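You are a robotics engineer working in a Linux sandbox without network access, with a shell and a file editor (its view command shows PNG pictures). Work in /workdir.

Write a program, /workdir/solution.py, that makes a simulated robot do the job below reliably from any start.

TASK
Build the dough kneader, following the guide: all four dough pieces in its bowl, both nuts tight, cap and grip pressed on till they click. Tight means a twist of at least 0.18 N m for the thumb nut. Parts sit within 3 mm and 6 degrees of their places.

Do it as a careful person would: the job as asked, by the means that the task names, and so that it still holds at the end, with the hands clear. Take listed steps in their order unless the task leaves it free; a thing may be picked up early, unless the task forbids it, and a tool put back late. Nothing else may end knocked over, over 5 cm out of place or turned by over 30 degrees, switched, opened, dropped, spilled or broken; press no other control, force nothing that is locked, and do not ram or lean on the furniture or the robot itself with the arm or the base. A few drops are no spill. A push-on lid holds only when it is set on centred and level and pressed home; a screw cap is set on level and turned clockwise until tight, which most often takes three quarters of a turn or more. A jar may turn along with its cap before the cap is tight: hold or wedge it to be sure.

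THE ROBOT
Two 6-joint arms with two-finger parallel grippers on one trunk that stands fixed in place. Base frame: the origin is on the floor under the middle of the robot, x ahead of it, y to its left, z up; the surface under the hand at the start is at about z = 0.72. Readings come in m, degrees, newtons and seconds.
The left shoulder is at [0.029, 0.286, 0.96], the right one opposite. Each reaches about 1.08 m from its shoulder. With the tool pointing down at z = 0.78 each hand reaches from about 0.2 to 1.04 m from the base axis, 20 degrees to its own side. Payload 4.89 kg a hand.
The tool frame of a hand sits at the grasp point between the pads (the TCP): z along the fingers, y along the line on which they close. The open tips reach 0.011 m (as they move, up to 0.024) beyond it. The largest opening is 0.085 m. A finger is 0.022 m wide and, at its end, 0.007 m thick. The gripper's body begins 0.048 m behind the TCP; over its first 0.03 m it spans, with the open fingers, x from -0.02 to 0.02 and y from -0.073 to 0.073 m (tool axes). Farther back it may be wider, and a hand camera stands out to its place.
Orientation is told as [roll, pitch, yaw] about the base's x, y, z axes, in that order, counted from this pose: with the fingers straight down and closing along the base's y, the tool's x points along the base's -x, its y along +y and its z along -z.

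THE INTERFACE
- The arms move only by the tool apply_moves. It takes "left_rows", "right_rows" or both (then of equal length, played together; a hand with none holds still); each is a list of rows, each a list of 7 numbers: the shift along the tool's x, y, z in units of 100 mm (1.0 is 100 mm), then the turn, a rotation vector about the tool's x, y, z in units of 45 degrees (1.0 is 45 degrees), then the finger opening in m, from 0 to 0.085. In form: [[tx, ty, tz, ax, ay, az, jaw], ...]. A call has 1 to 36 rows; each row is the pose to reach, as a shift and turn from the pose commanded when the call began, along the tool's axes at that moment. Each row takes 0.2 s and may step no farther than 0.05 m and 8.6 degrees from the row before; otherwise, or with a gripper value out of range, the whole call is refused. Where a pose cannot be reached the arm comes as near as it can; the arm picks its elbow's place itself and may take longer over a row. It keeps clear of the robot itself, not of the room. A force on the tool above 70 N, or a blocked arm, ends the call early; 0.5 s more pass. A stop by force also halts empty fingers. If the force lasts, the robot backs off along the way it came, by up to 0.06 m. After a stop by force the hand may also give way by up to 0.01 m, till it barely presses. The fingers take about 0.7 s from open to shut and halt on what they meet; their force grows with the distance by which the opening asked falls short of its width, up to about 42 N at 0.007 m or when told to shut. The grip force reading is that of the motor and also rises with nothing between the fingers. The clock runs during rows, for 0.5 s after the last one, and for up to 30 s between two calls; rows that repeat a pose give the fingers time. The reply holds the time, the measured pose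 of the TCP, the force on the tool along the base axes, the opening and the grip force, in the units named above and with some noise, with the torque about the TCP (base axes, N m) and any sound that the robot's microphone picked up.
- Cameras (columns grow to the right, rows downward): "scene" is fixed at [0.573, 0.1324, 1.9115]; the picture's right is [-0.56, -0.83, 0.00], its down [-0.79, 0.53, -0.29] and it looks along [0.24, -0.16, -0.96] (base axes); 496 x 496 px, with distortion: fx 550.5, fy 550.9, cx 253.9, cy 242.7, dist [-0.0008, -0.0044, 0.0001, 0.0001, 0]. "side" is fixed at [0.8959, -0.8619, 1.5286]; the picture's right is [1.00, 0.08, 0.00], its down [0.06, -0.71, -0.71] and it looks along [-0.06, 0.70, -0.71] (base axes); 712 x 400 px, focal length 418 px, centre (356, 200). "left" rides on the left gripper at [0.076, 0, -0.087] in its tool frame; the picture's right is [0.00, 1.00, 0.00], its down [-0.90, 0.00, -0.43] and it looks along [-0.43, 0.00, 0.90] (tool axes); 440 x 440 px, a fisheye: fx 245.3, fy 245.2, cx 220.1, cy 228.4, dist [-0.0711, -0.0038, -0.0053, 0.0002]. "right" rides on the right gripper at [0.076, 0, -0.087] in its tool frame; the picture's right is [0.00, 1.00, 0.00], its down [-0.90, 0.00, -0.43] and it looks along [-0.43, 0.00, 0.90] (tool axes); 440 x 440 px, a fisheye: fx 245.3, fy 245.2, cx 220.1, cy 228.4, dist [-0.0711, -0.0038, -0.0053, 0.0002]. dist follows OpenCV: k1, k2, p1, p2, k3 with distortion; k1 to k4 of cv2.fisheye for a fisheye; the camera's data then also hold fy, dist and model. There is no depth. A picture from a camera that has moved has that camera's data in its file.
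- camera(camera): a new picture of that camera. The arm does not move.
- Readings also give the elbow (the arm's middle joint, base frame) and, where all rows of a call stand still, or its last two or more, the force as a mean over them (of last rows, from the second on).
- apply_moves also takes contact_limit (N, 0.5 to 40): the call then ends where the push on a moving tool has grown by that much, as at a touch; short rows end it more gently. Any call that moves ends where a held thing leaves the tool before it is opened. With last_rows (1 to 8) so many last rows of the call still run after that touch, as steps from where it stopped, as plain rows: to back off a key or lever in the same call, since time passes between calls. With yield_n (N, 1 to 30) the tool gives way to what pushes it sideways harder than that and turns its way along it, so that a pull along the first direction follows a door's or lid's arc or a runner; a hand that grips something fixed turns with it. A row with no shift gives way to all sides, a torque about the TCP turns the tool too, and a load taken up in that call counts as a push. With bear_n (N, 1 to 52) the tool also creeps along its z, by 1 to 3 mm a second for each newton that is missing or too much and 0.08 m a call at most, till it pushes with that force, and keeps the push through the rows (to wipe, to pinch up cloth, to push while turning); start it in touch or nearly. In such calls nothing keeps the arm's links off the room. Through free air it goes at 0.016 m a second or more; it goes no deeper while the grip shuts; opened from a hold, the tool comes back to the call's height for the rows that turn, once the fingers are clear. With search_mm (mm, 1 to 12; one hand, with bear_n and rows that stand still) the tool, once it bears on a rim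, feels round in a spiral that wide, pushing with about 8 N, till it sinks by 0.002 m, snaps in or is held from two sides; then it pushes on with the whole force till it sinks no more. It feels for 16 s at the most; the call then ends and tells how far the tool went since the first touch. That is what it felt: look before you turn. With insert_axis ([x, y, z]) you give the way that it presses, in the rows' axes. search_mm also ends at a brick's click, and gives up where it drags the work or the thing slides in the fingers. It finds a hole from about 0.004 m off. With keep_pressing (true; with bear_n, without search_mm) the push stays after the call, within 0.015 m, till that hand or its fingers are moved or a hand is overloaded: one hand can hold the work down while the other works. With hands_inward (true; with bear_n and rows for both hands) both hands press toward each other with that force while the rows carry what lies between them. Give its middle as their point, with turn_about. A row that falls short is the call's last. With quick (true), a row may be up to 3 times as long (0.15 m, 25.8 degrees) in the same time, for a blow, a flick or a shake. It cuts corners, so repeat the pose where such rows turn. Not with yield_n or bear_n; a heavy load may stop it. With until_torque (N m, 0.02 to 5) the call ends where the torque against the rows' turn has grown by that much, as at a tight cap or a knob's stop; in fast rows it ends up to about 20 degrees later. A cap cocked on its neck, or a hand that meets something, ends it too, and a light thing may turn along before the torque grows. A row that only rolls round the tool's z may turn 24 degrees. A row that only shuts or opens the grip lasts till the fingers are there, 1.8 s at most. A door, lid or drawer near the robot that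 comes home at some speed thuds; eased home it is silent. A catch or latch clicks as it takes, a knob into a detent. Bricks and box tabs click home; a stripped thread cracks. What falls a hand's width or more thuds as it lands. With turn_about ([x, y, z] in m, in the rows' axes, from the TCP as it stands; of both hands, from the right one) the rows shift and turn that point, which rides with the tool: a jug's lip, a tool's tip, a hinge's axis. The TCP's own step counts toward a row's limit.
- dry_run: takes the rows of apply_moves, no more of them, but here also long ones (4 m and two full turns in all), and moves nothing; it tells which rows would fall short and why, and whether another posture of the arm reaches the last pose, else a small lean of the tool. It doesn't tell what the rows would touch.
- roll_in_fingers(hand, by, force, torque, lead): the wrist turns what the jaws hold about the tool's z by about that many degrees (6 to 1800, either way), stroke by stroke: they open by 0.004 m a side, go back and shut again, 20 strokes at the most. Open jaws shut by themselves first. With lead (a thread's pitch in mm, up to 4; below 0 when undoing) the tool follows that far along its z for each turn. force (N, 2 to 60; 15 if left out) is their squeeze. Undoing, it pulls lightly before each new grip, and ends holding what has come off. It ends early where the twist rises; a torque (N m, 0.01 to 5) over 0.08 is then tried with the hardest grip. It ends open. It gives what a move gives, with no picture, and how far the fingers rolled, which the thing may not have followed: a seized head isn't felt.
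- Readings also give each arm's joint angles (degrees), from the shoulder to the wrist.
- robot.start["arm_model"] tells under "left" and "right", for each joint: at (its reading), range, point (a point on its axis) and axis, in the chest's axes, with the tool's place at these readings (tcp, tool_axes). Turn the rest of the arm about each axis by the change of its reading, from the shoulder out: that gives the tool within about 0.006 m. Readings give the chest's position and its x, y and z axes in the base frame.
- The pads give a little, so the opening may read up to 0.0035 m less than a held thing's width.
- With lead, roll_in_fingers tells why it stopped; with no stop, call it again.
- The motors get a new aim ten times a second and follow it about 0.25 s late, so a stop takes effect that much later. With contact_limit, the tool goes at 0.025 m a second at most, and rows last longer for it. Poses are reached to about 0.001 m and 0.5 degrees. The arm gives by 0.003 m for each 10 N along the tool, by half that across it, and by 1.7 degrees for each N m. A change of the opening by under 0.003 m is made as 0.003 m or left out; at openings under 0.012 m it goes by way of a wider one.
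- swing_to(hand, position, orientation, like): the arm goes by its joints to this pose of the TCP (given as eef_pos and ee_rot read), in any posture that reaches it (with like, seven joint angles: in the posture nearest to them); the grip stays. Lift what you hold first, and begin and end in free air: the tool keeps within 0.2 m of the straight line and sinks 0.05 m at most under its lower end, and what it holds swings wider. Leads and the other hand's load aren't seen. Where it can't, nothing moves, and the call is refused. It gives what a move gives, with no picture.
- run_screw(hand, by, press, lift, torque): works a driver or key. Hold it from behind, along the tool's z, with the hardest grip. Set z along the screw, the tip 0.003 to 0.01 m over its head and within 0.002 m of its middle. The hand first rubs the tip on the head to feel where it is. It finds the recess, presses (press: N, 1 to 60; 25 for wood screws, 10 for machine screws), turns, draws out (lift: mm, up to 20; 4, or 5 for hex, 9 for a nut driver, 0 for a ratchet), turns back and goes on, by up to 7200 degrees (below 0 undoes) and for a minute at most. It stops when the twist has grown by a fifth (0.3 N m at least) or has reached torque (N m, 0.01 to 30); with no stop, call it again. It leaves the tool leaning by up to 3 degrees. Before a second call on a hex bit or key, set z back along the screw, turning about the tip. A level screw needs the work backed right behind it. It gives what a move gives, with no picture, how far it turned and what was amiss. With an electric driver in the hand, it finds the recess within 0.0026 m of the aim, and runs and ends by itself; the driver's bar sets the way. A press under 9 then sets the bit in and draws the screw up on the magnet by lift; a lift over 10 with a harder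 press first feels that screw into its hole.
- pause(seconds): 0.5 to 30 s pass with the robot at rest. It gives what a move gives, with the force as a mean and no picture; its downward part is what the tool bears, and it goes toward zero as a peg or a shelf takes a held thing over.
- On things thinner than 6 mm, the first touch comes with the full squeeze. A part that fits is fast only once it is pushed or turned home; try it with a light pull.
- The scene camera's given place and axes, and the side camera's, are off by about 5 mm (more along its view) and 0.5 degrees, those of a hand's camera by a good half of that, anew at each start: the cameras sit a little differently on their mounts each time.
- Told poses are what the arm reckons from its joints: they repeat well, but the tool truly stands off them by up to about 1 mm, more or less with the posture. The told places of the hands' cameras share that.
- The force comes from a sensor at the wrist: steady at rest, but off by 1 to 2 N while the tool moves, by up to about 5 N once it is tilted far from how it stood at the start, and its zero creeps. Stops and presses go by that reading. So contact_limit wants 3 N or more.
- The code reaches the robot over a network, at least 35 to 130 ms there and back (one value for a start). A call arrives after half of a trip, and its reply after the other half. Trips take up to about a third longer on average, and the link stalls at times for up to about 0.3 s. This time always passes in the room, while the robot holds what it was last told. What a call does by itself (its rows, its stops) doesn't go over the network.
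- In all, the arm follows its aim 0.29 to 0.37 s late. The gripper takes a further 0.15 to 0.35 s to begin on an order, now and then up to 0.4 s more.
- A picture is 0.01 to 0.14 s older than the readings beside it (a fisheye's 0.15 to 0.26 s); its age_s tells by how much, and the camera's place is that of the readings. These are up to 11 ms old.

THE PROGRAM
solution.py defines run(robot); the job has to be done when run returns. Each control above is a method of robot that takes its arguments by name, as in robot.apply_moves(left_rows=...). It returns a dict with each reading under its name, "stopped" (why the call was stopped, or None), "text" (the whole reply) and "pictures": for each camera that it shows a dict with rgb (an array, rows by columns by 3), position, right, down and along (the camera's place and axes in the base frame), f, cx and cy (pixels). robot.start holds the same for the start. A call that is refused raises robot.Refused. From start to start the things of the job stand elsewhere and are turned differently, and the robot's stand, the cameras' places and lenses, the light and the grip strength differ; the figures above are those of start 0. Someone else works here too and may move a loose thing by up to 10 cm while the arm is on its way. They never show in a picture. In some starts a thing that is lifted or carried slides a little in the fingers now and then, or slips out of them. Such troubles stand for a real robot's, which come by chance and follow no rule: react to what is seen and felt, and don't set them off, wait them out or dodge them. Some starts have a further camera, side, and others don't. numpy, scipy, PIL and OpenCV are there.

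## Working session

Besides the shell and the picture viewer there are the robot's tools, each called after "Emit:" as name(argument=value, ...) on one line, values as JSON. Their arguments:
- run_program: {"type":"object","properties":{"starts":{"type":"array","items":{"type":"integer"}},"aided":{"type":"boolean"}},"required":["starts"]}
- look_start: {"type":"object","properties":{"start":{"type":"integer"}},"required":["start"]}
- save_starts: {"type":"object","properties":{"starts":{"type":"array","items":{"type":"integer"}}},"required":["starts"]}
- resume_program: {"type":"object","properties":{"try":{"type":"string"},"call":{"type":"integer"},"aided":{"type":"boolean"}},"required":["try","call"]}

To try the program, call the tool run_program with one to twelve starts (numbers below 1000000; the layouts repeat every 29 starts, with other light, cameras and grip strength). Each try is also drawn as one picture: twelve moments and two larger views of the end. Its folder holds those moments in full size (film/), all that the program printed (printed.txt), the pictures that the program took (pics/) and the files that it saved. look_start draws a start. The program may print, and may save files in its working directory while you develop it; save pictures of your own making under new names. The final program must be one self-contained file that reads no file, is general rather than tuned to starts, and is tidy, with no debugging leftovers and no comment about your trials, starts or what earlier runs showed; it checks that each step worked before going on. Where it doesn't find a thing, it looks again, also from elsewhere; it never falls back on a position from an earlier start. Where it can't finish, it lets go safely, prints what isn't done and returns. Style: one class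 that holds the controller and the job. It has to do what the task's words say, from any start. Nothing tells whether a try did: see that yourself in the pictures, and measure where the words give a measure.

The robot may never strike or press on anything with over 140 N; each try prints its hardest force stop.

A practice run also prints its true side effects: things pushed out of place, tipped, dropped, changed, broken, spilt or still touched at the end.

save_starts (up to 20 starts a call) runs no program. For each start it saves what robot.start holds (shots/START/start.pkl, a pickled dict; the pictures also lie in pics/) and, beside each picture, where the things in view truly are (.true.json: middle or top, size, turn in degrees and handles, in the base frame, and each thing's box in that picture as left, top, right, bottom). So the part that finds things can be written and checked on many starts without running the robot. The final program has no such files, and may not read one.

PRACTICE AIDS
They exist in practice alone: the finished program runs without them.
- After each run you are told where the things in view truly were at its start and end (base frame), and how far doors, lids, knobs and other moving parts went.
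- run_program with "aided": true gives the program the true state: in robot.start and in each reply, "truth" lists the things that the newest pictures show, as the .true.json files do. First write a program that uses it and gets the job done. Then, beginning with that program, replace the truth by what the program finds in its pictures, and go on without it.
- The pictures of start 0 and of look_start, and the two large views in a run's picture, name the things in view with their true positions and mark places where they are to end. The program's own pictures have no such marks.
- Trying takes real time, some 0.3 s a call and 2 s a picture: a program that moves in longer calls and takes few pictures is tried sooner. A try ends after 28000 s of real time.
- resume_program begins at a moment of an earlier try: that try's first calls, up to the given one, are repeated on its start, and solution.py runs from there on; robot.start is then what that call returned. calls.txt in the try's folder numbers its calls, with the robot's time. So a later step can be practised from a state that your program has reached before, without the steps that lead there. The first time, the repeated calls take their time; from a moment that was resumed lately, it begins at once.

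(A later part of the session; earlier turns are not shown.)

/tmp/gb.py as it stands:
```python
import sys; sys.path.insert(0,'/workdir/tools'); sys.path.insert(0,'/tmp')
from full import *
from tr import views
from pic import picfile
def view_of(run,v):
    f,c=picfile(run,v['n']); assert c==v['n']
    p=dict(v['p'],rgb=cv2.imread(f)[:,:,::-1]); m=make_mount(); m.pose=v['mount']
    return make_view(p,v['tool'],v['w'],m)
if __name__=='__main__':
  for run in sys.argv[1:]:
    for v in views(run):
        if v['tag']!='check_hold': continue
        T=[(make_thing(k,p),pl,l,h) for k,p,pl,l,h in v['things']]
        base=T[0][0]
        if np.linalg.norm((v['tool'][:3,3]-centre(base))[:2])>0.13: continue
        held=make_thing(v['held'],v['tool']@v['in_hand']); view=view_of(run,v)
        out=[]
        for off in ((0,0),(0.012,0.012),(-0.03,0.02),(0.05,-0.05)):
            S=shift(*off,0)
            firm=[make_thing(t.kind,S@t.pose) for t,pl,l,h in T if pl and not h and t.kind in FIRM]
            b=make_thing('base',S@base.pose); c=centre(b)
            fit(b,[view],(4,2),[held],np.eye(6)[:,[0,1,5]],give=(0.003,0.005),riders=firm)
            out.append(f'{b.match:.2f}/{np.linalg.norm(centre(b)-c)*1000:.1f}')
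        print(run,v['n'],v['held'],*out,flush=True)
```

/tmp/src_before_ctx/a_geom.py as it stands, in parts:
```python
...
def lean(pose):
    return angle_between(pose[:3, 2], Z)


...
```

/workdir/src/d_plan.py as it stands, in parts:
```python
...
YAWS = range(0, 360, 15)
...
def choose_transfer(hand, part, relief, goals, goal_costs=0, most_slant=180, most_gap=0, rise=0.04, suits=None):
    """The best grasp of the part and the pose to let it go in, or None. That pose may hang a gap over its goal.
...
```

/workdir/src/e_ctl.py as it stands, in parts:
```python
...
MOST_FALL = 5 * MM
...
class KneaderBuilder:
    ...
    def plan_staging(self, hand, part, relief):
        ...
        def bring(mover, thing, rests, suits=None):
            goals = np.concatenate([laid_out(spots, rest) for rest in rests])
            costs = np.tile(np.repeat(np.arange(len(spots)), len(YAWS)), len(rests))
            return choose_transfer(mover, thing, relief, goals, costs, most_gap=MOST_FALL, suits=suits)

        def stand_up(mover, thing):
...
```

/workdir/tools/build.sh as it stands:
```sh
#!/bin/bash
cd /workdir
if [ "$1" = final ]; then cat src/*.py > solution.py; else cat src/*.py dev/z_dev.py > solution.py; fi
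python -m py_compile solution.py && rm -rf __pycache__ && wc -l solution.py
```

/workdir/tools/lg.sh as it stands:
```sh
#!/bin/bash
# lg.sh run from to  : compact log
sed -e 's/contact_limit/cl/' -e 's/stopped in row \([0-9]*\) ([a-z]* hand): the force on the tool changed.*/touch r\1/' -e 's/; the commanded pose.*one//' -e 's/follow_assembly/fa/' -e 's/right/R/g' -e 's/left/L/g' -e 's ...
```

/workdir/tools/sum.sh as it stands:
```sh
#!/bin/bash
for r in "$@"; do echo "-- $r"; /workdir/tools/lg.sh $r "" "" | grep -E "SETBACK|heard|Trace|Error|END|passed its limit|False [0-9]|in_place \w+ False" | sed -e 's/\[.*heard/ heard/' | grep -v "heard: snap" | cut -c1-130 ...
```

```bash
cd /workdir; cat src/b_vis.py
```

```text
# ---------------------------------------------------------------- pictures

LEAST_MATCH = 0.36
SIGHT_STEPS = np.array([0.5, 1, 2, 3.5, 5, 7, 10, 13, 17, 22, 28, 35, 44, 55, 68, 84, 104, 130]) * MM


def make_mount():
    """How a hand's camera truly sits against its told place, and how well that is known."""
    return SimpleNamespace(pose=np.eye(4), certainty=np.diag(20 * np.repeat([0.003, 0.005], 3) ** -2.0))


def make_view(picture, tool=None, opening=None, mount=None):
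    """A picture with its camera. A hand camera's told place is corrected by the shared `mount`."""
    told = frame(picture["position"], np.stack([picture[k] for k in ("right", "down", "along")], 1))
    rgb = np.asarray(picture["rgb"], np.uint8)
    view = SimpleNamespace(
        told=told, mount=mount or make_mount(),
        image=cv2.GaussianBlur(rgb.astype(np.float32), (0, 0), 0.6),
        fisheye=picture.get("model") == "fisheye", dist=picture.get("dist", np.zeros(4)),
        focal=np.array([picture["f"], picture.get("fy", picture["f"])]),
        middle=np.array([picture["cx"], picture["cy"]]), usable=np.zeros(rgb.shape[:2], np.uint8))
    view.usable[3:-3, 3:-3] = 1
    if view.fisheye:
        pixels = lattice(np.arange(rgb.shape[0]), np.arange(rgb.shape[1]))[..., ::-1]
        view.usable[np.linalg.norm(pixels - view.middle, axis=-1) > 0.96 * picture["f"]] = 0
        gripper = np.concatenate([skin(piece, 1.5 * MM) for piece in finger_pieces(opening) + body_pieces()[:1]])
        columns, rows = project(view, carry(tool, gripper)).clip(0, len(rgb) - 1).astype(int).T
        view.usable[rows, columns] = 0
        view.usable = cv2.erode(view.usable, np.ones((9, 9), np.uint8))
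    return view


def camera_pose(view):
    return view.told @ view.mount.pose


def project(view, points):
    camera = camera_pose(view)
    local = (points - camera[:3, 3]) @ camera[:3, :3]
    off_axis = np.hypot(local[..., 0], local[..., 1]) + 1e-12
    if view.fisheye:
        spread, terms = np.arctan2(off_axis, local[..., 2]), view.dist[:4]
    else:
        spread, terms = np.minimum(off_axis / np.maximum(local[..., 2], 1e-6), 2), view.dist[:2]
    bent = spread * np.polyval([*terms[::-1], 1], spread ** 2)
    return view.middle + view.focal * local[..., :2] * (bent / off_axis)[..., None]


def sample(image, pixels):
    return cv2.remap(image, pixels.astype(np.float32), None, cv2.INTER_LINEAR)


def in_picture(view, pixels):
    height, width = view.usable.shape
    columns, rows = np.moveaxis(np.rint(pixels).astype(int), -1, 0)
    return view.usable[rows.clip(0, height - 1), columns.clip(0, width - 1)] > 0


def hidden(thing, points, eye):
    """Which points the thing hides from the eye."""
    local, eye = carry(inverse(thing.pose), points), carry(inverse(thing.pose), eye)
    ways = unit(eye - local)
    to_centre = thing.shape.centre - local
    ahead = dot(to_centre, ways)
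    passing = np.linalg.norm(to_centre - np.maximum(ahead, 0)[:, None] * ways, axis=1) < thing.shape.radius
    if passing.any():
        steps = SIGHT_STEPS[SIGHT_STEPS < ahead.max() + thing.shape.radius]
        rays = local[passing, None] + steps[:, None] * ways[passing, None]
        passing[passing] = inside(thing.shape.solids, rays).any(1)
    return passing


def outline(thing, eye, others=()):
    """Indices of the edge samples that show from the eye: sharp edges and silhouettes."""
    form = thing.shape
    ways = carry(inverse(thing.pose), eye) - form.points
    grazing = dot(ways, form.first) * dot(ways, form.second) < 0
    shown = np.flatnonzero(form.sharp | grazing)
    for cover in (thing, *(other for other in others if other is not thing)):
        if len(shown):
            shown = shown[~hidden(cover, carry(thing.pose, form.points[shown]), eye)]
    return shown


def find_edges(view, pixels, normals, width):
    """For each point, the offset along its normal to the likeliest edge, and that edge's support (0 to 1)."""
    offsets = np.arange(-int(2.5 * width + 2), int(2.5 * width + 2) + 0.1, 0.5)
    line = pixels[:, None] + offsets[:, None] * normals[:, None]
    aside = (normals[:, ::-1] * [1, -1])[:, None]
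    before, middle, after = (sample(view.image, line + k * aside) for k in (-1, 0, 1))
    profile = (before + middle + after) / 3
    across = np.linalg.norm(profile[:, 2:] - profile[:, :-2], axis=2)
    along = np.linalg.norm(after - before, axis=2)[:, 2:-2] / 2
    slope = across[:, 1:-1]
    contrast = np.maximum(slope - along - 1, 0) / (profile[:, 2:-2].mean(2) + 40)
    peak = (slope >= across[:, :-2]) & (slope > across[:, 2:])
    rise, bend = across[:, :-2] - across[:, 2:], across[:, :-2] - 2 * slope + across[:, 2:]
    places = offsets[2:-2] + 0.25 * np.clip(rise / np.minimum(bend, -1e-6), -1, 1)
    support = peak * contrast / (contrast + 0.06) * np.exp(-0.5 * (places / width) ** 2)
    best = np.arange(len(pixels)), support.argmax(1)
    return places[best], support[best]


def edge_terms(thing, view, shown, width):
    """How the thing's edges lie against the picture's, and how that changes as they move."""
    points = carry(thing.pose, thing.shape.points[shown])
    pixels = project(view, points + 1e-4 * np.eye(4, 3, -1)[:, None])
    seen = in_picture(view, pixels[0])
    if seen.sum() < 5:
        return None
    slopes = (pixels[1:] - pixels[0])[:, seen] / 1e-4
    spans = np.einsum("nk,knd->nd", thing.shape.spans[shown][seen] @ thing.pose[:3, :3].T, slopes)
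    normals = unit(spans)[:, ::-1] * [1, -1]
    offsets, support = find_edges(view, pixels[0, seen], normals, max(width, thing.shape.lumps))
    return SimpleNamespace(
        points=points[seen], slopes=np.einsum("nd,knd->nk", normals, slopes), offsets=offsets,
        support=support, lengths=np.minimum(np.linalg.norm(spans, axis=1), 4))


def twist_slopes(terms, pivot):
    """The edges' change with a shift and with a turn about the pivot."""
    return np.hstack([terms.slopes, np.cross(terms.points - pivot, terms.slopes)])


def twisted(pose, twist, pivot):
    return frame(pivot + twist[:3]) @ turn(twist[3:], np.degrees(1)) @ frame(-pivot) @ pose


def centre(thing):
    return carry(thing.pose, thing.shape.centre)


def in_sight(thing, view):
    return in_picture(view, project(view, carry(thing.pose, thing.shape.points[::20]))).mean() > 0.2


def make_thing(kind, pose, lost=False):
    """A thing: where it is and which hand saw it, how well it matched, and how far the job has got with it."""
    return SimpleNamespace(kind=kind, shape=SHAPES[kind], pose=pose, hand=None, lost=lost, score=0.0, match=0.0,
                           least_match=0.3 if kind == "dough" else LEAST_MATCH,
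                           tried=[], missed=[], alarmed=False, placed=False, fast=False, done=False)


def double(thing):
    return make_thing(thing.kind, thing.pose)


def fit(thing, views, widths=(6, 3, 1.5, 1), others=(), freedom=np.eye(6), give=(0.01, 0.3), riders=()):
    """Moves the thing, and its riders with it, till the edges lie on those of the pictures, and rates the match.

    `freedom` holds, as columns, the twists that it may make; `give` is the shift (m) and the turn
    (radians) that are plausible from where it starts.
    """
    stiffness = np.diag(np.repeat(give, 3) ** -2.0) * 20
    group, moved = (thing, *riders), np.zeros(6)
    for width in widths:
        shown = [(member, view, outline(member, camera_pose(view)[:3, 3], (*others, *group)))
                 for member in group for view in views]
        for _ in range(2):
            pivot, normal, pull = centre(thing), stiffness.copy(), -stiffness @ moved
            found = [terms for sight in shown if (terms := edge_terms(*sight, width))]
            for terms in found:
                slopes = twist_slopes(terms, pivot)
                weighted = slopes.T * terms.support ** 2 * terms.lengths / width
                normal += weighted @ slopes
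                pull += weighted @ terms.offsets
            twist = freedom @ np.linalg.solve(freedom.T @ normal @ freedom, freedom.T @ pull)
            for member in group:
                member.pose = twisted(member.pose, twist, pivot)
            moved += twist
    length = sum(terms.lengths.sum() for terms in found)
    thing.match = sum(terms.support @ terms.lengths for terms in found) / max(length, 20)
    thing.score = (thing.match - 0.25) * length
    return thing


def calibrate(thing, views, widths, others=()):
    """Fits a thing and the mount of the camera that took the views together. The board stays level on the table."""
    mount, moved = views[0].mount, np.zeros(6)
    stiffness = np.zeros((12, 12))
    stiffness[:6, :6], stiffness[6:, 6:] = np.diag(np.repeat([0.003, 0.03], 3) ** -2.0), mount.certainty
    if thing.kind == "board":
        stiffness[2:5, 2:5] = 1e14 * np.eye(3)
    for width in widths:
        shown = [outline(thing, camera_pose(view)[:3, 3], others) for view in views]
        for _ in range(2):
            pivot, normal, pull = centre(thing), stiffness.copy(), -stiffness[:, 6:] @ moved
            for view, indices in zip(views, shown):
                terms, camera = edge_terms(thing, view, indices, width), camera_pose(view)
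                if terms:
                    own = -twist_slopes(terms, camera[:3, 3]) @ np.kron(np.eye(2), camera[:3, :3])
                    slopes = np.hstack([twist_slopes(terms, pivot), own])
                    weighted = slopes.T * terms.support ** 2 * terms.lengths / width
                    normal += weighted @ slopes
                    pull += weighted @ terms.offsets
            twist = np.linalg.solve(normal, pull)
            thing.pose = twisted(thing.pose, twist[:6], pivot)
            mount.pose = mount.pose @ twisted(np.eye(4), twist[6:], np.zeros(3))
            moved += twist[6:]
    mount.certainty = np.linalg.inv(np.linalg.inv(normal)[6:, 6:])


def find_board(views):
    """The work board: a grey rectangle in a surround of wood. Its x points away from the robot."""
    cell = 0.01
    reach = np.arange(-1.3, 1.3, cell)
    points = lattice(reach, reach, [TABLE_HEIGHT])[:, :, 0]
    total, count = np.zeros((2, len(reach), len(reach)), np.float32)
    for view in views:
        pixels = project(view, points)
        colour, seen = sample(cv2.blur(view.image, (3, 3)), pixels) + 5, in_picture(view, pixels)
        total += seen * np.clip((np.log(colour[..., 0] / colour[..., 2]) - 0.4) / 0.2, -1, 1)
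        count += seen
    wooden = total / np.maximum(count, 1)
    depth, length = np.rint(BOARD_SIZE[:2] / cell).astype(int)
    ahead = (points[..., 0] > 0.4) & (points[..., 0] < 1.1) & (abs(points[..., 1]) < 0.5)
    choices = []
    for yaw in np.arange(-90, 90, 1.5):
        spun = carry(turn(Z, yaw), points)
        turned = sample(wooden, (spun[..., 1::-1] - reach[0]) / cell)
        core, inner, outer = (cv2.boxFilter(turned, -1, (length + k, depth + k), normalize=False) for k in (-8, 0, 8))
        score = np.where(ahead, (outer - inner) - (inner - core) - 0.2 * core, -np.inf)
        place = np.unravel_index(score.argmax(), score.shape)
        choices.append((score[place], frame(spun[place]) @ turn(Z, yaw)))
    board = make_thing("board", max(choices, key=lambda choice: choice[0])[1])
    return fit(board, views, (5, 3, 2), freedom=np.eye(6)[:, [0, 1, 5]])
```

```bash
cd /workdir; python - <<'E'
p='src/e_ctl.py'; s=open(p).read()
old="""            costs = np.tile(np.repeat(np.arange(len(spots)), len(YAWS)), len(rests))
            return choose_transfer(mover, thing, relief, goals, costs, most_gap=MOST_FALL, suits=suits)
"""
new="""            costs = np.repeat([lean(rest) / 8 + rank for rest in rests for rank in range(len(spots))], len(YAWS))
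            return choose_transfer(mover, thing, relief, goals, costs, most_gap=MOST_FALL, suits=suits)
"""
assert old in s; open(p,'w').write(s.replace(old,new))
E
OMP_NUM_THREADS=1 timeout 550 python /tmp/p3.py 030_start90 1 crank,bar,paddle 2; tools/build.sh
```

```text
crank 90,0 at [ 0.12 -0.31]: [r w7 15>30 ->45 5s] [r FIT]
crank 90,0 at [ 0.06 -0.25]: [r w7 23>23 ->45 0s] [r FIT]
crank -90,0 at [-0.29 -0.05]: [r w7 45>45 ->0 0s] [r FIT]
crank -90,0 at [-0.21 -0.34]: [r w7 45>45 ->0 0s] [r FIT]
crank 180,-16 at [-0.28 -0.18]: [r w26 44>44 ->76 0s] [r FIT]
crank 180,-16 at [-0.27 -0.12]: [r w26 44>44 ->76 0s] [r FIT]
crank 0,-90 at [-0.04 -0.34]: [r w26 45>45 ->0 1s] [r FIT]
crank 0,-90 at [-0.08 -0.19]: [r w26 15>15 ->60 0s] [r FIT]
bar 90,0 at [-0.23 -0.01]: [r w12 0>40 ->50 1s] [r FIT]
bar 90,0 at [-0.29 -0.1 ]: [r w12 0>40 ->50 0s] [r FIT]
paddle 96,0 at [-0.23 -0.27]: [r w14 44>47 ->6 2s] [r FIT]
paddle 96,0 at [-0.3  -0.34]: [r w14 44>47 ->6 0s] [r FIT]
2068 solution.py
```

Emit:
run_program(starts=[134,135,136,137,138,139,141,143,144], aided=true)

```text
start 134: the program ran to its end; ended at 1625 s after 602 calls; force stops 0; side effects: none; picture: runs/032_start134/film.png
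truly, at the start (base frame, m): kneader base middle [0.756, -0.138, 0.797], turned -17.0 degrees; kneader bowl middle [0.932, 0.155, 0.769], turned -90.0 degrees; dough paddle middle [0.967, -0.325, 0.797], turned -90.0 degrees; dough piece middle [0.693, 0.318, 0.74], turned 169.0 degrees; dough piece middle [0.714, 0.219, 0.745], turned -4.0 degrees; dough piece middle [0.772, 0.146, 0.745], turned 50.0 degrees; dough piece middle [0.729, 0.01, 0.745], turned 102.0 degrees; cross bar middle [0.88, -0.405, 0.735], turned -86.0 degrees; brass bush middle [0.645, -0.456, 0.73], turned -130.0 degrees; crank arm middle [0.697, -0.294, 0.745], turned -172.0 degrees; thumb nut middle [0.972, -0.422, 0.738], turned 138.0 degrees; thumb nut middle [1.031, -0.442, 0.738], turned -171.0 degrees; red cap middle [0.753, -0.518, 0.736], turned 104.0 degrees; wooden grip middle [0.749, 0.353, 0.732], turned 98.0 degrees
truly, at the end (base frame, m): kneader base middle [0.755, -0.138, 0.797], turned -17.0 degrees; kneader bowl middle [0.755, -0.137, 0.788], turned -125.0 degrees; dough paddle middle [0.756, -0.138, 0.82], turned -17.0 degrees; dough piece middle [0.735, -0.108, 0.767], turned 98.0 degrees; dough piece middle [0.785, -0.121, 0.768], turned 69.0 degrees; dough piece middle [0.72, -0.16, 0.767], turned 93.0 degrees; dough piece middle [0.774, -0.173, 0.768], turned 33.0 degrees; cross bar middle [0.754, -0.138, 0.848], turned -17.0 degrees; brass bush middle [0.755, -0.138, 0.853], turned -100.0 degrees; crank arm middle [0.784, -0.147, 0.882], turned -17.0 degrees; thumb nut middle [0.856, -0.169, 0.864], turned 157.0 degrees; thumb nut middle [0.653, -0.108, 0.861], turned -167.0 degrees; red cap middle [0.755, -0.138, 0.888], turned 132.0 degrees; wooden grip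 middle [0.814, -0.156, 0.9], turned 162.0 degrees; kitchen scale tare button middle [0.275, -0.689, 0.779], slid to -0.0 (shut 0.0, open 0.002); napkin middle [0.661, 0.489, 0.72], its own corners [[0.528, 0.625, 0.721], [0.524, 0.365, 0.721], [0.787, 0.358, 0.721], [0.791, 0.618, 0.722]], 100% lying open
truly, parts that move: kitchen scale tare button slides from 0 (shut) to 2 (open) mm: -0 at the start, -0 to -0 on the way, -0 at the end
The kneader is built.

start 135: the program ran to its end; ended at 1562 s after 559 calls; force stops 0; side effects: none; picture: runs/032_start135/film.png
truly, at the start (base frame, m): kneader base middle [0.785, -0.052, 0.798], turned -28.0 degrees; kneader bowl middle [0.882, 0.205, 0.769], turned -90.0 degrees; dough paddle middle [0.917, -0.275, 0.797], turned -90.0 degrees; dough piece middle [0.664, 0.297, 0.745], turned 101.0 degrees; dough piece middle [0.583, 0.228, 0.736], turned -67.0 degrees; dough piece middle [0.749, 0.163, 0.745], turned 7.0 degrees; dough piece middle [0.644, 0.113, 0.74], turned 11.0 degrees; cross bar middle [0.822, -0.34, 0.735], turned -90.0 degrees; brass bush middle [0.601, -0.355, 0.73], turned 149.0 degrees; crank arm middle [0.724, -0.243, 0.747], turned 55.0 degrees; thumb nut middle [0.969, -0.302, 0.738], turned -25.0 degrees; thumb nut middle [0.967, -0.459, 0.738], turned -20.0 degrees; red cap middle [0.58, -0.502, 0.727], turned -42.0 degrees; wooden grip middle [0.844, 0.318, 0.741], turned -6.0 degrees
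truly, at the end (base frame, m): kneader base middle [0.785, -0.052, 0.798], turned -27.0 degrees; kneader bowl middle [0.785, -0.051, 0.789], turned -107.0 degrees; dough paddle middle [0.785, -0.051, 0.821], turned -27.0 degrees; dough piece middle [0.747, -0.062, 0.769], turned 100.0 degrees; dough piece middle [0.773, -0.011, 0.769], turned -136.0 degrees; dough piece middle [0.797, -0.088, 0.769], turned -34.0 degrees; dough piece middle [0.825, -0.037, 0.769], turned 25.0 degrees; cross bar middle [0.785, -0.051, 0.849], turned -27.0 degrees; brass bush middle [0.785, -0.05, 0.854], turned -153.0 degrees; crank arm middle [0.813, -0.064, 0.883], turned -26.0 degrees; thumb nut middle [0.691, -0.003, 0.864], turned -18.0 degrees; thumb nut middle [0.879, -0.101, 0.864], turned -33.0 degrees; red cap middle [0.786, -0.051, 0.889], turned 4.0 degrees; wooden grip middle [0.841, -0.078, 0.901], turned -11.0 degrees; napkin middle [0.611, 0.539, 0.72], its own corners [[0.478, 0.675, 0.721], [0.474, 0.415, 0.721], [0.737, 0.408, 0.721], [0.741, 0.668, 0.722]], 100% lying open; kitchen scale tare button middle [0.225, -0.639, 0.779], slid to -0.0 (shut 0.0, open 0.002)
truly, parts that move: kitchen scale tare button slides from 0 (shut) to 2 (open) mm: -0 at the start, -0 to -0 on the way, -0 at the end
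The kneader is built.

start 136: the program ran to its end; ended at 1796 s after 671 calls; force stops 0; side effects: none; picture: runs/032_start136/film.png
truly, at the start (base frame, m): kneader base middle [0.822, -0.1, 0.798], turned -90.0 degrees; kneader bowl middle [0.882, 0.155, 0.769], turned -90.0 degrees; dough paddle middle [0.917, -0.325, 0.797], turned -90.0 degrees; dough piece middle [0.74, 0.19, 0.745], turned 9.0 degrees; dough piece middle [0.599, 0.182, 0.736], turned 73.0 degrees; dough piece middle [0.663, 0.135, 0.745], turned -97.0 degrees; dough piece middle [0.593, -0.039, 0.736], turned 9.0 degrees; cross bar middle [0.891, -0.432, 0.735], turned 180.0 degrees; brass bush middle [0.588, -0.453, 0.73], turned 52.0 degrees; crank arm middle [0.618, -0.117, 0.743], turned 10.0 degrees; thumb nut middle [0.983, -0.496, 0.738], turned 69.0 degrees; thumb nut middle [1.006, -0.357, 0.733], turned 111.0 degrees; red cap middle [0.636, -0.598, 0.727], turned -50.0 degrees; wooden grip middle [0.783, 0.327, 0.741], turned 7.0 degrees
truly, at the end (base frame, m): kneader base middle [0.822, -0.1, 0.798], turned -90.0 degrees; kneader bowl middle [0.821, -0.1, 0.789], turned -63.0 degrees; dough paddle middle [0.822, -0.102, 0.821], turned -88.0 degrees; dough piece middle [0.848, -0.077, 0.769], turned 66.0 degrees; dough piece middle [0.797, -0.123, 0.769], turned 118.0 degrees; dough piece middle [0.793, -0.072, 0.769], turned -151.0 degrees; dough piece middle [0.851, -0.13, 0.769], turned -68.0 degrees; cross bar middle [0.822, -0.101, 0.849], turned -90.0 degrees; brass bush middle [0.822, -0.102, 0.854], turned 82.0 degrees; crank arm middle [0.823, -0.133, 0.883], turned -88.0 degrees; thumb nut middle [0.822, 0.006, 0.864], turned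 84.0 degrees; thumb nut middle [0.822, -0.206, 0.864], turned 42.0 degrees; red cap middle [0.822, -0.103, 0.889], turned 56.0 degrees; wooden grip middle [0.824, -0.164, 0.9], turned -11.0 degrees; napkin middle [0.611, 0.489, 0.72], its own corners [[0.478, 0.625, 0.721], [0.474, 0.365, 0.721], [0.737, 0.358, 0.721], [0.741, 0.618, 0.722]], 100% lying open; kitchen scale tare button middle [0.225, -0.689, 0.779], slid to -0.0 (shut 0.0, open 0.002)
truly, parts that move: kitchen scale tare button slides from 0 (shut) to 2 (open) mm: -0 at the start, -0 to -0 on the way, -0 at the end
The kneader is built.

start 137: the program ran to its end; ended at 1711 s after 664 calls; force stops 0; side effects: none; picture: runs/032_start137/film.png
truly, at the start (base frame, m): kneader base middle [0.722, -0.068, 0.797], turned -11.0 degrees; kneader bowl middle [0.882, 0.155, 0.769], turned -90.0 degrees; dough paddle middle [0.917, -0.325, 0.797], turned -90.0 degrees; dough piece middle [0.643, 0.155, 0.74], turned -33.0 degrees; dough piece middle [0.756, 0.229, 0.745], turned -178.0 degrees; dough piece middle [0.722, 0.146, 0.745], turned 50.0 degrees; dough piece middle [0.73, 0.074, 0.745], turned 120.0 degrees; cross bar middle [0.825, -0.431, 0.735], turned -78.0 degrees; brass bush middle [0.577, -0.382, 0.73], turned 145.0 degrees; crank arm middle [0.636, -0.233, 0.742], turned 97.0 degrees; thumb nut middle [1.007, -0.348, 0.733], turned 83.0 degrees; thumb nut middle [1.005, -0.49, 0.733], turned 89.0 degrees; red cap middle [0.708, -0.539, 0.736], turned -55.0 degrees; wooden grip middle [0.841, 0.271, 0.741], turned -4.0 degrees
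truly, at the end (base frame, m): kneader base middle [0.721, -0.068, 0.797], turned -11.0 degrees; kneader bowl middle [0.721, -0.067, 0.788], turned -114.0 degrees; dough paddle middle [0.721, -0.066, 0.82], turned -11.0 degrees; dough piece middle [0.692, -0.083, 0.767], turned 15.0 degrees; dough piece middle [0.704, -0.03, 0.768], turned 126.0 degrees; dough piece middle [0.756, -0.044, 0.768], turned 96.0 degrees; dough piece middle [0.739, -0.096, 0.768], turned 112.0 degrees; cross bar middle [0.722, -0.068, 0.848], turned -11.0 degrees; brass bush middle [0.577, -0.382, 0.73], turned 145.0 degrees; crank arm middle [0.635, -0.233, 0.742], turned 96.0 degrees; thumb nut middle [1.007, -0.348, 0.733], turned 83.0 degrees; thumb nut middle [0.616, -0.049, 0.861], turned 30.0 degrees; red cap middle [0.708, -0.539, 0.736], turned -55.0 degrees; wooden grip middle [0.841, 0.271, 0.741], turned -4.0 degrees; napkin middle [0.612, 0.488, 0.72], its own corners [[0.478, 0.625, 0.721], [0.474, 0.365, 0.721], [0.737, 0.357, 0.721], [0.741, 0.617, 0.722]], 100% lying open; kitchen scale tare button middle [0.225, -0.689, 0.779], slid to -0.0 (shut 0.0, open 0.002)
truly, parts that move: kitchen scale tare button slides from 0 (shut) to 2 (open) mm: -0 at the start, -0 to -0 on the way, -0 at the end
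Not done: nut, bush, crank, cap, grip (there is no way to take hold of the nut).

start 138: the program ran to its end; ended at 1605 s after 585 calls; force stops 0; side effects: none; picture: runs/032_start138/film.png
truly, at the start (base frame, m): kneader base middle [0.767, -0.107, 0.798], turned -89.0 degrees; kneader bowl middle [0.824, 0.148, 0.769], turned -89.0 degrees; dough paddle middle [0.865, -0.331, 0.797], turned -89.0 degrees; dough piece middle [0.65, 0.234, 0.745], turned -79.0 degrees; dough piece middle [0.686, 0.147, 0.745], turned 95.0 degrees; dough piece middle [0.612, 0.109, 0.745], turned 162.0 degrees; dough piece middle [0.624, -0.182, 0.745], turned 169.0 degrees; cross bar middle [0.77, -0.397, 0.735], turned -89.0 degrees; brass bush middle [0.63, -0.437, 0.739], turned 157.0 degrees; crank arm middle [0.588, -0.278, 0.745], turned -177.0 degrees; thumb nut middle [0.916, -0.384, 0.738], turned 128.0 degrees; thumb nut middle [0.881, -0.527, 0.738], turned 169.0 degrees; red cap middle [0.678, -0.4, 0.736], turned -167.0 degrees; wooden grip middle [0.822, 0.394, 0.732], turned 62.0 degrees
truly, at the end (base frame, m): kneader base middle [0.767, -0.107, 0.798], turned -89.0 degrees; kneader bowl middle [0.768, -0.106, 0.789], turned -119.0 degrees; dough paddle middle [0.768, -0.106, 0.821], turned -89.0 degrees; dough piece middle [0.738, -0.079, 0.769], turned -137.0 degrees; dough piece middle [0.801, -0.13, 0.769], turned -14.0 degrees; dough piece middle [0.793, -0.075, 0.769], turned -138.0 degrees; dough piece middle [0.739, -0.133, 0.769], turned -160.0 degrees; cross bar middle [0.768, -0.106, 0.849], turned 91.0 degrees; brass bush middle [0.769, -0.105, 0.854], turned 172.0 degrees; crank arm middle [0.77, -0.136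, 0.883], turned -87.0 degrees; thumb nut middle [0.766, -0.001, 0.864], turned 125.0 degrees; thumb nut middle [0.768, -0.213, 0.864], turned 173.0 degrees; red cap middle [0.768, -0.106, 0.889], turned 148.0 degrees; wooden grip middle [0.771, -0.167, 0.901], turned 167.0 degrees; napkin middle [0.561, 0.489, 0.72], its own corners [[0.428, 0.625, 0.721], [0.424, 0.365, 0.721], [0.687, 0.358, 0.721], [0.691, 0.618, 0.722]], 100% lying open; kitchen scale tare button middle [0.175, -0.689, 0.779], slid to -0.0 (shut 0.0, open 0.002)
truly, parts that move: kitchen scale tare button slides from 0 (shut) to 2 (open) mm: -0 at the start, -0 to -0 on the way, -0 at the end
The kneader is built.

start 139: the program ran to its end; ended at 1720 s after 607 calls; force stops 0; side effects: none; picture: runs/032_start139/film.png
truly, at the start (base frame, m): kneader base middle [0.822, -0.15, 0.798], turned -90.0 degrees; kneader bowl middle [0.882, 0.105, 0.769], turned -90.0 degrees; dough paddle middle [0.917, -0.375, 0.797], turned -90.0 degrees; dough piece middle [0.645, 0.251, 0.74], turned -82.0 degrees; dough piece middle [0.589, 0.179, 0.736], turned -138.0 degrees; dough piece middle [0.763, 0.083, 0.745], turned -82.0 degrees; dough piece middle [0.62, -0.132, 0.736], turned -89.0 degrees; cross bar middle [0.822, -0.44, 0.735], turned -90.0 degrees; brass bush middle [0.687, -0.494, 0.739], turned -162.0 degrees; crank arm middle [0.686, -0.231, 0.747], turned 98.0 degrees; thumb nut middle [0.996, -0.523, 0.733], turned -43.0 degrees; thumb nut middle [0.967, -0.574, 0.738], turned 95.0 degrees; red cap middle [0.692, -0.622, 0.727], turned 28.0 degrees; wooden grip middle [0.874, 0.289, 0.741], turned 2.0 degrees
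truly, at the end (base frame, m): kneader base middle [0.822, -0.15, 0.798], turned -90.0 degrees; kneader bowl middle [0.822, -0.149, 0.789], turned -59.0 degrees; dough paddle middle [0.822, -0.15, 0.821], turned -83.0 degrees; dough piece middle [0.861, -0.156, 0.769], turned 165.0 degrees; dough piece middle [0.84, -0.107, 0.773], turned 125.0 degrees; dough piece middle [0.794, -0.127, 0.769], turned -97.0 degrees; dough piece middle [0.793, -0.178, 0.769], turned -53.0 degrees; cross bar middle [0.823, -0.149, 0.849], turned 90.0 degrees; brass bush middle [0.822, -0.15, 0.854], turned -108.0 degrees; crank arm middle [0.826, -0.181, 0.883], turned -83.0 degrees; thumb nut middle [0.822, -0.256, 0.864], turned -34.0 degrees; thumb nut middle [0.822, -0.044, 0.864], turned 115.0 degrees; red cap middle [0.822, -0.151, 0.889], turned 87.0 degrees; wooden grip middle [0.83, -0.211, 0.901], turned -27.0 degrees; napkin middle [0.612, 0.438, 0.72], its own corners [[0.478, 0.575, 0.721], [0.474, 0.315, 0.721], [0.737, 0.307, 0.721], [0.741, 0.567, 0.722]], 100% lying open; kitchen scale tare button middle [0.225, -0.739, 0.779], slid to -0.0 (shut 0.0, open 0.002)
truly, parts that move: kitchen scale tare button slides from 0 (shut) to 2 (open) mm: -0 at the start, -0 to -0 on the way, -0 at the end
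The kneader is built.

start 141: the program ran to its end; ended at 1617 s after 582 calls; force stops 0; side effects: none; picture: runs/032_start141/film.png
truly, at the start (base frame, m): kneader base middle [0.822, -0.05, 0.798], turned -90.0 degrees; kneader bowl middle [0.882, 0.205, 0.769], turned -90.0 degrees; dough paddle middle [0.917, -0.275, 0.797], turned -90.0 degrees; dough piece middle [0.725, 0.31, 0.745], turned -44.0 degrees; dough piece middle [0.746, 0.241, 0.745], turned -139.0 degrees; dough piece middle [0.679, 0.197, 0.745], turned -2.0 degrees; dough piece middle [0.679, 0.119, 0.745], turned 21.0 degrees; cross bar middle [0.813, -0.38, 0.735], turned -103.0 degrees; brass bush middle [0.663, -0.414, 0.739], turned -64.0 degrees; crank arm middle [0.687, -0.261, 0.747], turned 153.0 degrees; thumb nut middle [0.973, -0.34, 0.738], turned 43.0 degrees; thumb nut middle [0.957, -0.459, 0.738], turned 143.0 degrees; red cap middle [0.732, -0.515, 0.727], turned -119.0 degrees; wooden grip middle [0.844, 0.336, 0.741], turned -60.0 degrees; grey work board middle [0.822, -0.05, 0.724], turned -90.0 degrees
truly, at the end (base frame, m): kneader base middle [0.811, -0.054, 0.798], turned -85.0 degrees; kneader bowl middle [0.812, -0.052, 0.789], turned -114.0 degrees; dough paddle middle [0.812, -0.053, 0.821], turned -86.0 degrees; dough piece middle [0.784, -0.024, 0.769], turned -100.0 degrees; dough piece middle [0.785, -0.081, 0.769], turned -94.0 degrees; dough piece middle [0.844, -0.033, 0.769], turned 61.0 degrees; dough piece middle [0.846, -0.073, 0.769], turned -86.0 degrees; cross bar middle [0.811, -0.053, 0.849], turned -85.0 degrees; brass bush middle [0.811, -0.053, 0.854], turned -33.0 degrees; crank arm middle [0.814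, -0.083, 0.883], turned -86.0 degrees; thumb nut middle [0.82, -0.159, 0.864], turned 36.0 degrees; thumb nut middle [0.802, 0.052, 0.864], turned 163.0 degrees; red cap middle [0.811, -0.054, 0.889], turned -41.0 degrees; wooden grip middle [0.816, -0.115, 0.901], turned 115.0 degrees; napkin middle [0.612, 0.538, 0.72], its own corners [[0.478, 0.675, 0.721], [0.474, 0.415, 0.721], [0.737, 0.407, 0.721], [0.741, 0.667, 0.722]], 100% lying open; kitchen scale tare button middle [0.225, -0.639, 0.779], slid to -0.0 (shut 0.0, open 0.002)
truly, parts that move: kitchen scale tare button slides from 0 (shut) to 2 (open) mm: -0 at the start, -0 to -0 on the way, -0 at the end
The kneader is built.

start 143: the program ran to its end; ended at 3232 s after 1302 calls; force stops 0; side effects: none; picture: runs/032_start143/film.png
truly, at the start (base frame, m): kneader base middle [0.822, -0.1, 0.798], turned -90.0 degrees; kneader bowl middle [0.882, 0.155, 0.769], turned -90.0 degrees; dough paddle middle [0.917, -0.325, 0.797], turned -90.0 degrees; dough piece middle [0.589, 0.291, 0.736], turned 146.0 degrees; dough piece middle [0.682, 0.207, 0.745], turned -18.0 degrees; dough piece middle [0.661, 0.119, 0.745], turned -127.0 degrees; dough piece middle [0.67, -0.034, 0.745], turned 111.0 degrees; cross bar middle [0.822, -0.39, 0.735], turned -90.0 degrees; brass bush middle [0.689, -0.436, 0.739], turned 72.0 degrees; crank arm middle [0.683, -0.316, 0.747], turned -45.0 degrees; thumb nut middle [0.973, -0.459, 0.738], turned 61.0 degrees; thumb nut middle [1.007, -0.531, 0.733], turned 78.0 degrees; red cap middle [0.74, -0.57, 0.727], turned -56.0 degrees; wooden grip middle [0.797, 0.29, 0.741], turned 81.0 degrees
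truly, at the end (base frame, m): kneader base middle [0.822, -0.1, 0.798], turned -90.0 degrees; kneader bowl middle [0.821, -0.1, 0.789], turned -60.0 degrees; dough paddle middle [0.822, -0.1, 0.821], turned -89.0 degrees; dough piece middle [0.85, -0.129, 0.769], turned 54.0 degrees; dough piece middle [0.844, -0.074, 0.769], turned 49.0 degrees; dough piece middle [0.794, -0.072, 0.769], turned -159.0 degrees; dough piece middle [0.794, -0.129, 0.769], turned 132.0 degrees; cross bar middle [0.822, -0.099, 0.849], turned 89.0 degrees; brass bush middle [0.822, -0.1, 0.854], turned 88.0 degrees; crank arm middle [0.823, -0.131, 0.882], turned -89.0 degrees; thumb nut middle [0.822, 0.006, 0.864], turned 68.0 degrees; thumb nut middle [0.822, -0.206, 0.864], turned 57.0 degrees; red cap middle [0.864, -0.1, 0.764], turned 82.0 degrees; wooden grip middle [0.791, 0.292, 0.741], turned 160.0 degrees; napkin middle [0.614, 0.481, 0.721], its own corners [[0.488, 0.621, 0.721], [0.473, 0.363, 0.721], [0.735, 0.348, 0.721], [0.746, 0.605, 0.722]], 100% lying open; kitchen scale tare button middle [0.225, -0.689, 0.779], slid to -0.0 (shut 0.0, open 0.002)
truly, parts that move: kitchen scale tare button slides from 0 (shut) to 2 (open) mm: -0 at the start, -0 to -0 on the way, -0 at the end
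Not done: cap, grip (the fingers missed the cap).

start 144: the program ran to its end; ended at 1940 s after 689 calls; force stops 0; side effects: none; picture: runs/032_start144/film.png
truly, at the start (base frame, m): kneader base middle [0.752, -0.078, 0.796], turned -165.0 degrees; kneader bowl middle [0.967, 0.249, 0.769], turned 94.0 degrees; dough paddle middle [1.017, -0.275, 0.797], turned -90.0 degrees; dough piece middle [0.696, 0.287, 0.736], turned -107.0 degrees; dough piece middle [0.82, 0.215, 0.745], turned -9.0 degrees; dough piece middle [0.743, 0.168, 0.74], turned 34.0 degrees; dough piece middle [0.83, 0.124, 0.745], turned 120.0 degrees; cross bar middle [0.96, -0.387, 0.735], turned -90.0 degrees; brass bush middle [0.804, -0.524, 0.73], turned -4.0 degrees; crank arm middle [0.777, -0.269, 0.747], turned 13.0 degrees; thumb nut middle [1.013, -0.408, 0.738], turned -67.0 degrees; thumb nut middle [1.068, -0.462, 0.738], turned 113.0 degrees; red cap middle [0.782, -0.386, 0.736], turned -12.0 degrees; wooden grip middle [0.921, 0.38, 0.741], turned -165.0 degrees
truly, at the end (base frame, m): kneader base middle [0.75, -0.079, 0.796], turned -165.0 degrees; kneader bowl middle [0.75, -0.078, 0.787], turned 46.0 degrees; dough paddle middle [0.749, -0.078, 0.819], turned 13.0 degrees; dough piece middle [0.728, -0.112, 0.765], turned 153.0 degrees; dough piece middle [0.714, -0.061, 0.765], turned -39.0 degrees; dough piece middle [0.77, -0.05, 0.768], turned -53.0 degrees; dough piece middle [0.782, -0.096, 0.768], turned 106.0 degrees; cross bar middle [0.746, -0.079, 0.847], turned 14.0 degrees; brass bush middle [0.747, -0.078, 0.852], turned 142.0 degrees; crank arm middle [0.775, -0.071, 0.882], turned 13.0 degrees; thumb nut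 middle [0.849, -0.052, 0.867], turned -64.0 degrees; thumb nut middle [0.644, -0.105, 0.856], turned 112.0 degrees; red cap middle [0.746, -0.078, 0.886], turned 3.0 degrees; wooden grip middle [0.804, -0.063, 0.902], turned -87.0 degrees; kitchen scale tare button middle [0.325, -0.639, 0.779], slid to -0.0 (shut 0.0, open 0.002); kitchen scale middle [0.38, -0.725, 0.769], turned 180.0 degrees
truly, parts that move: kitchen scale tare button slides from 0 (shut) to 2 (open) mm: -0 at the start, -0 to -0 on the way, -0 at the end
The kneader is built.
```

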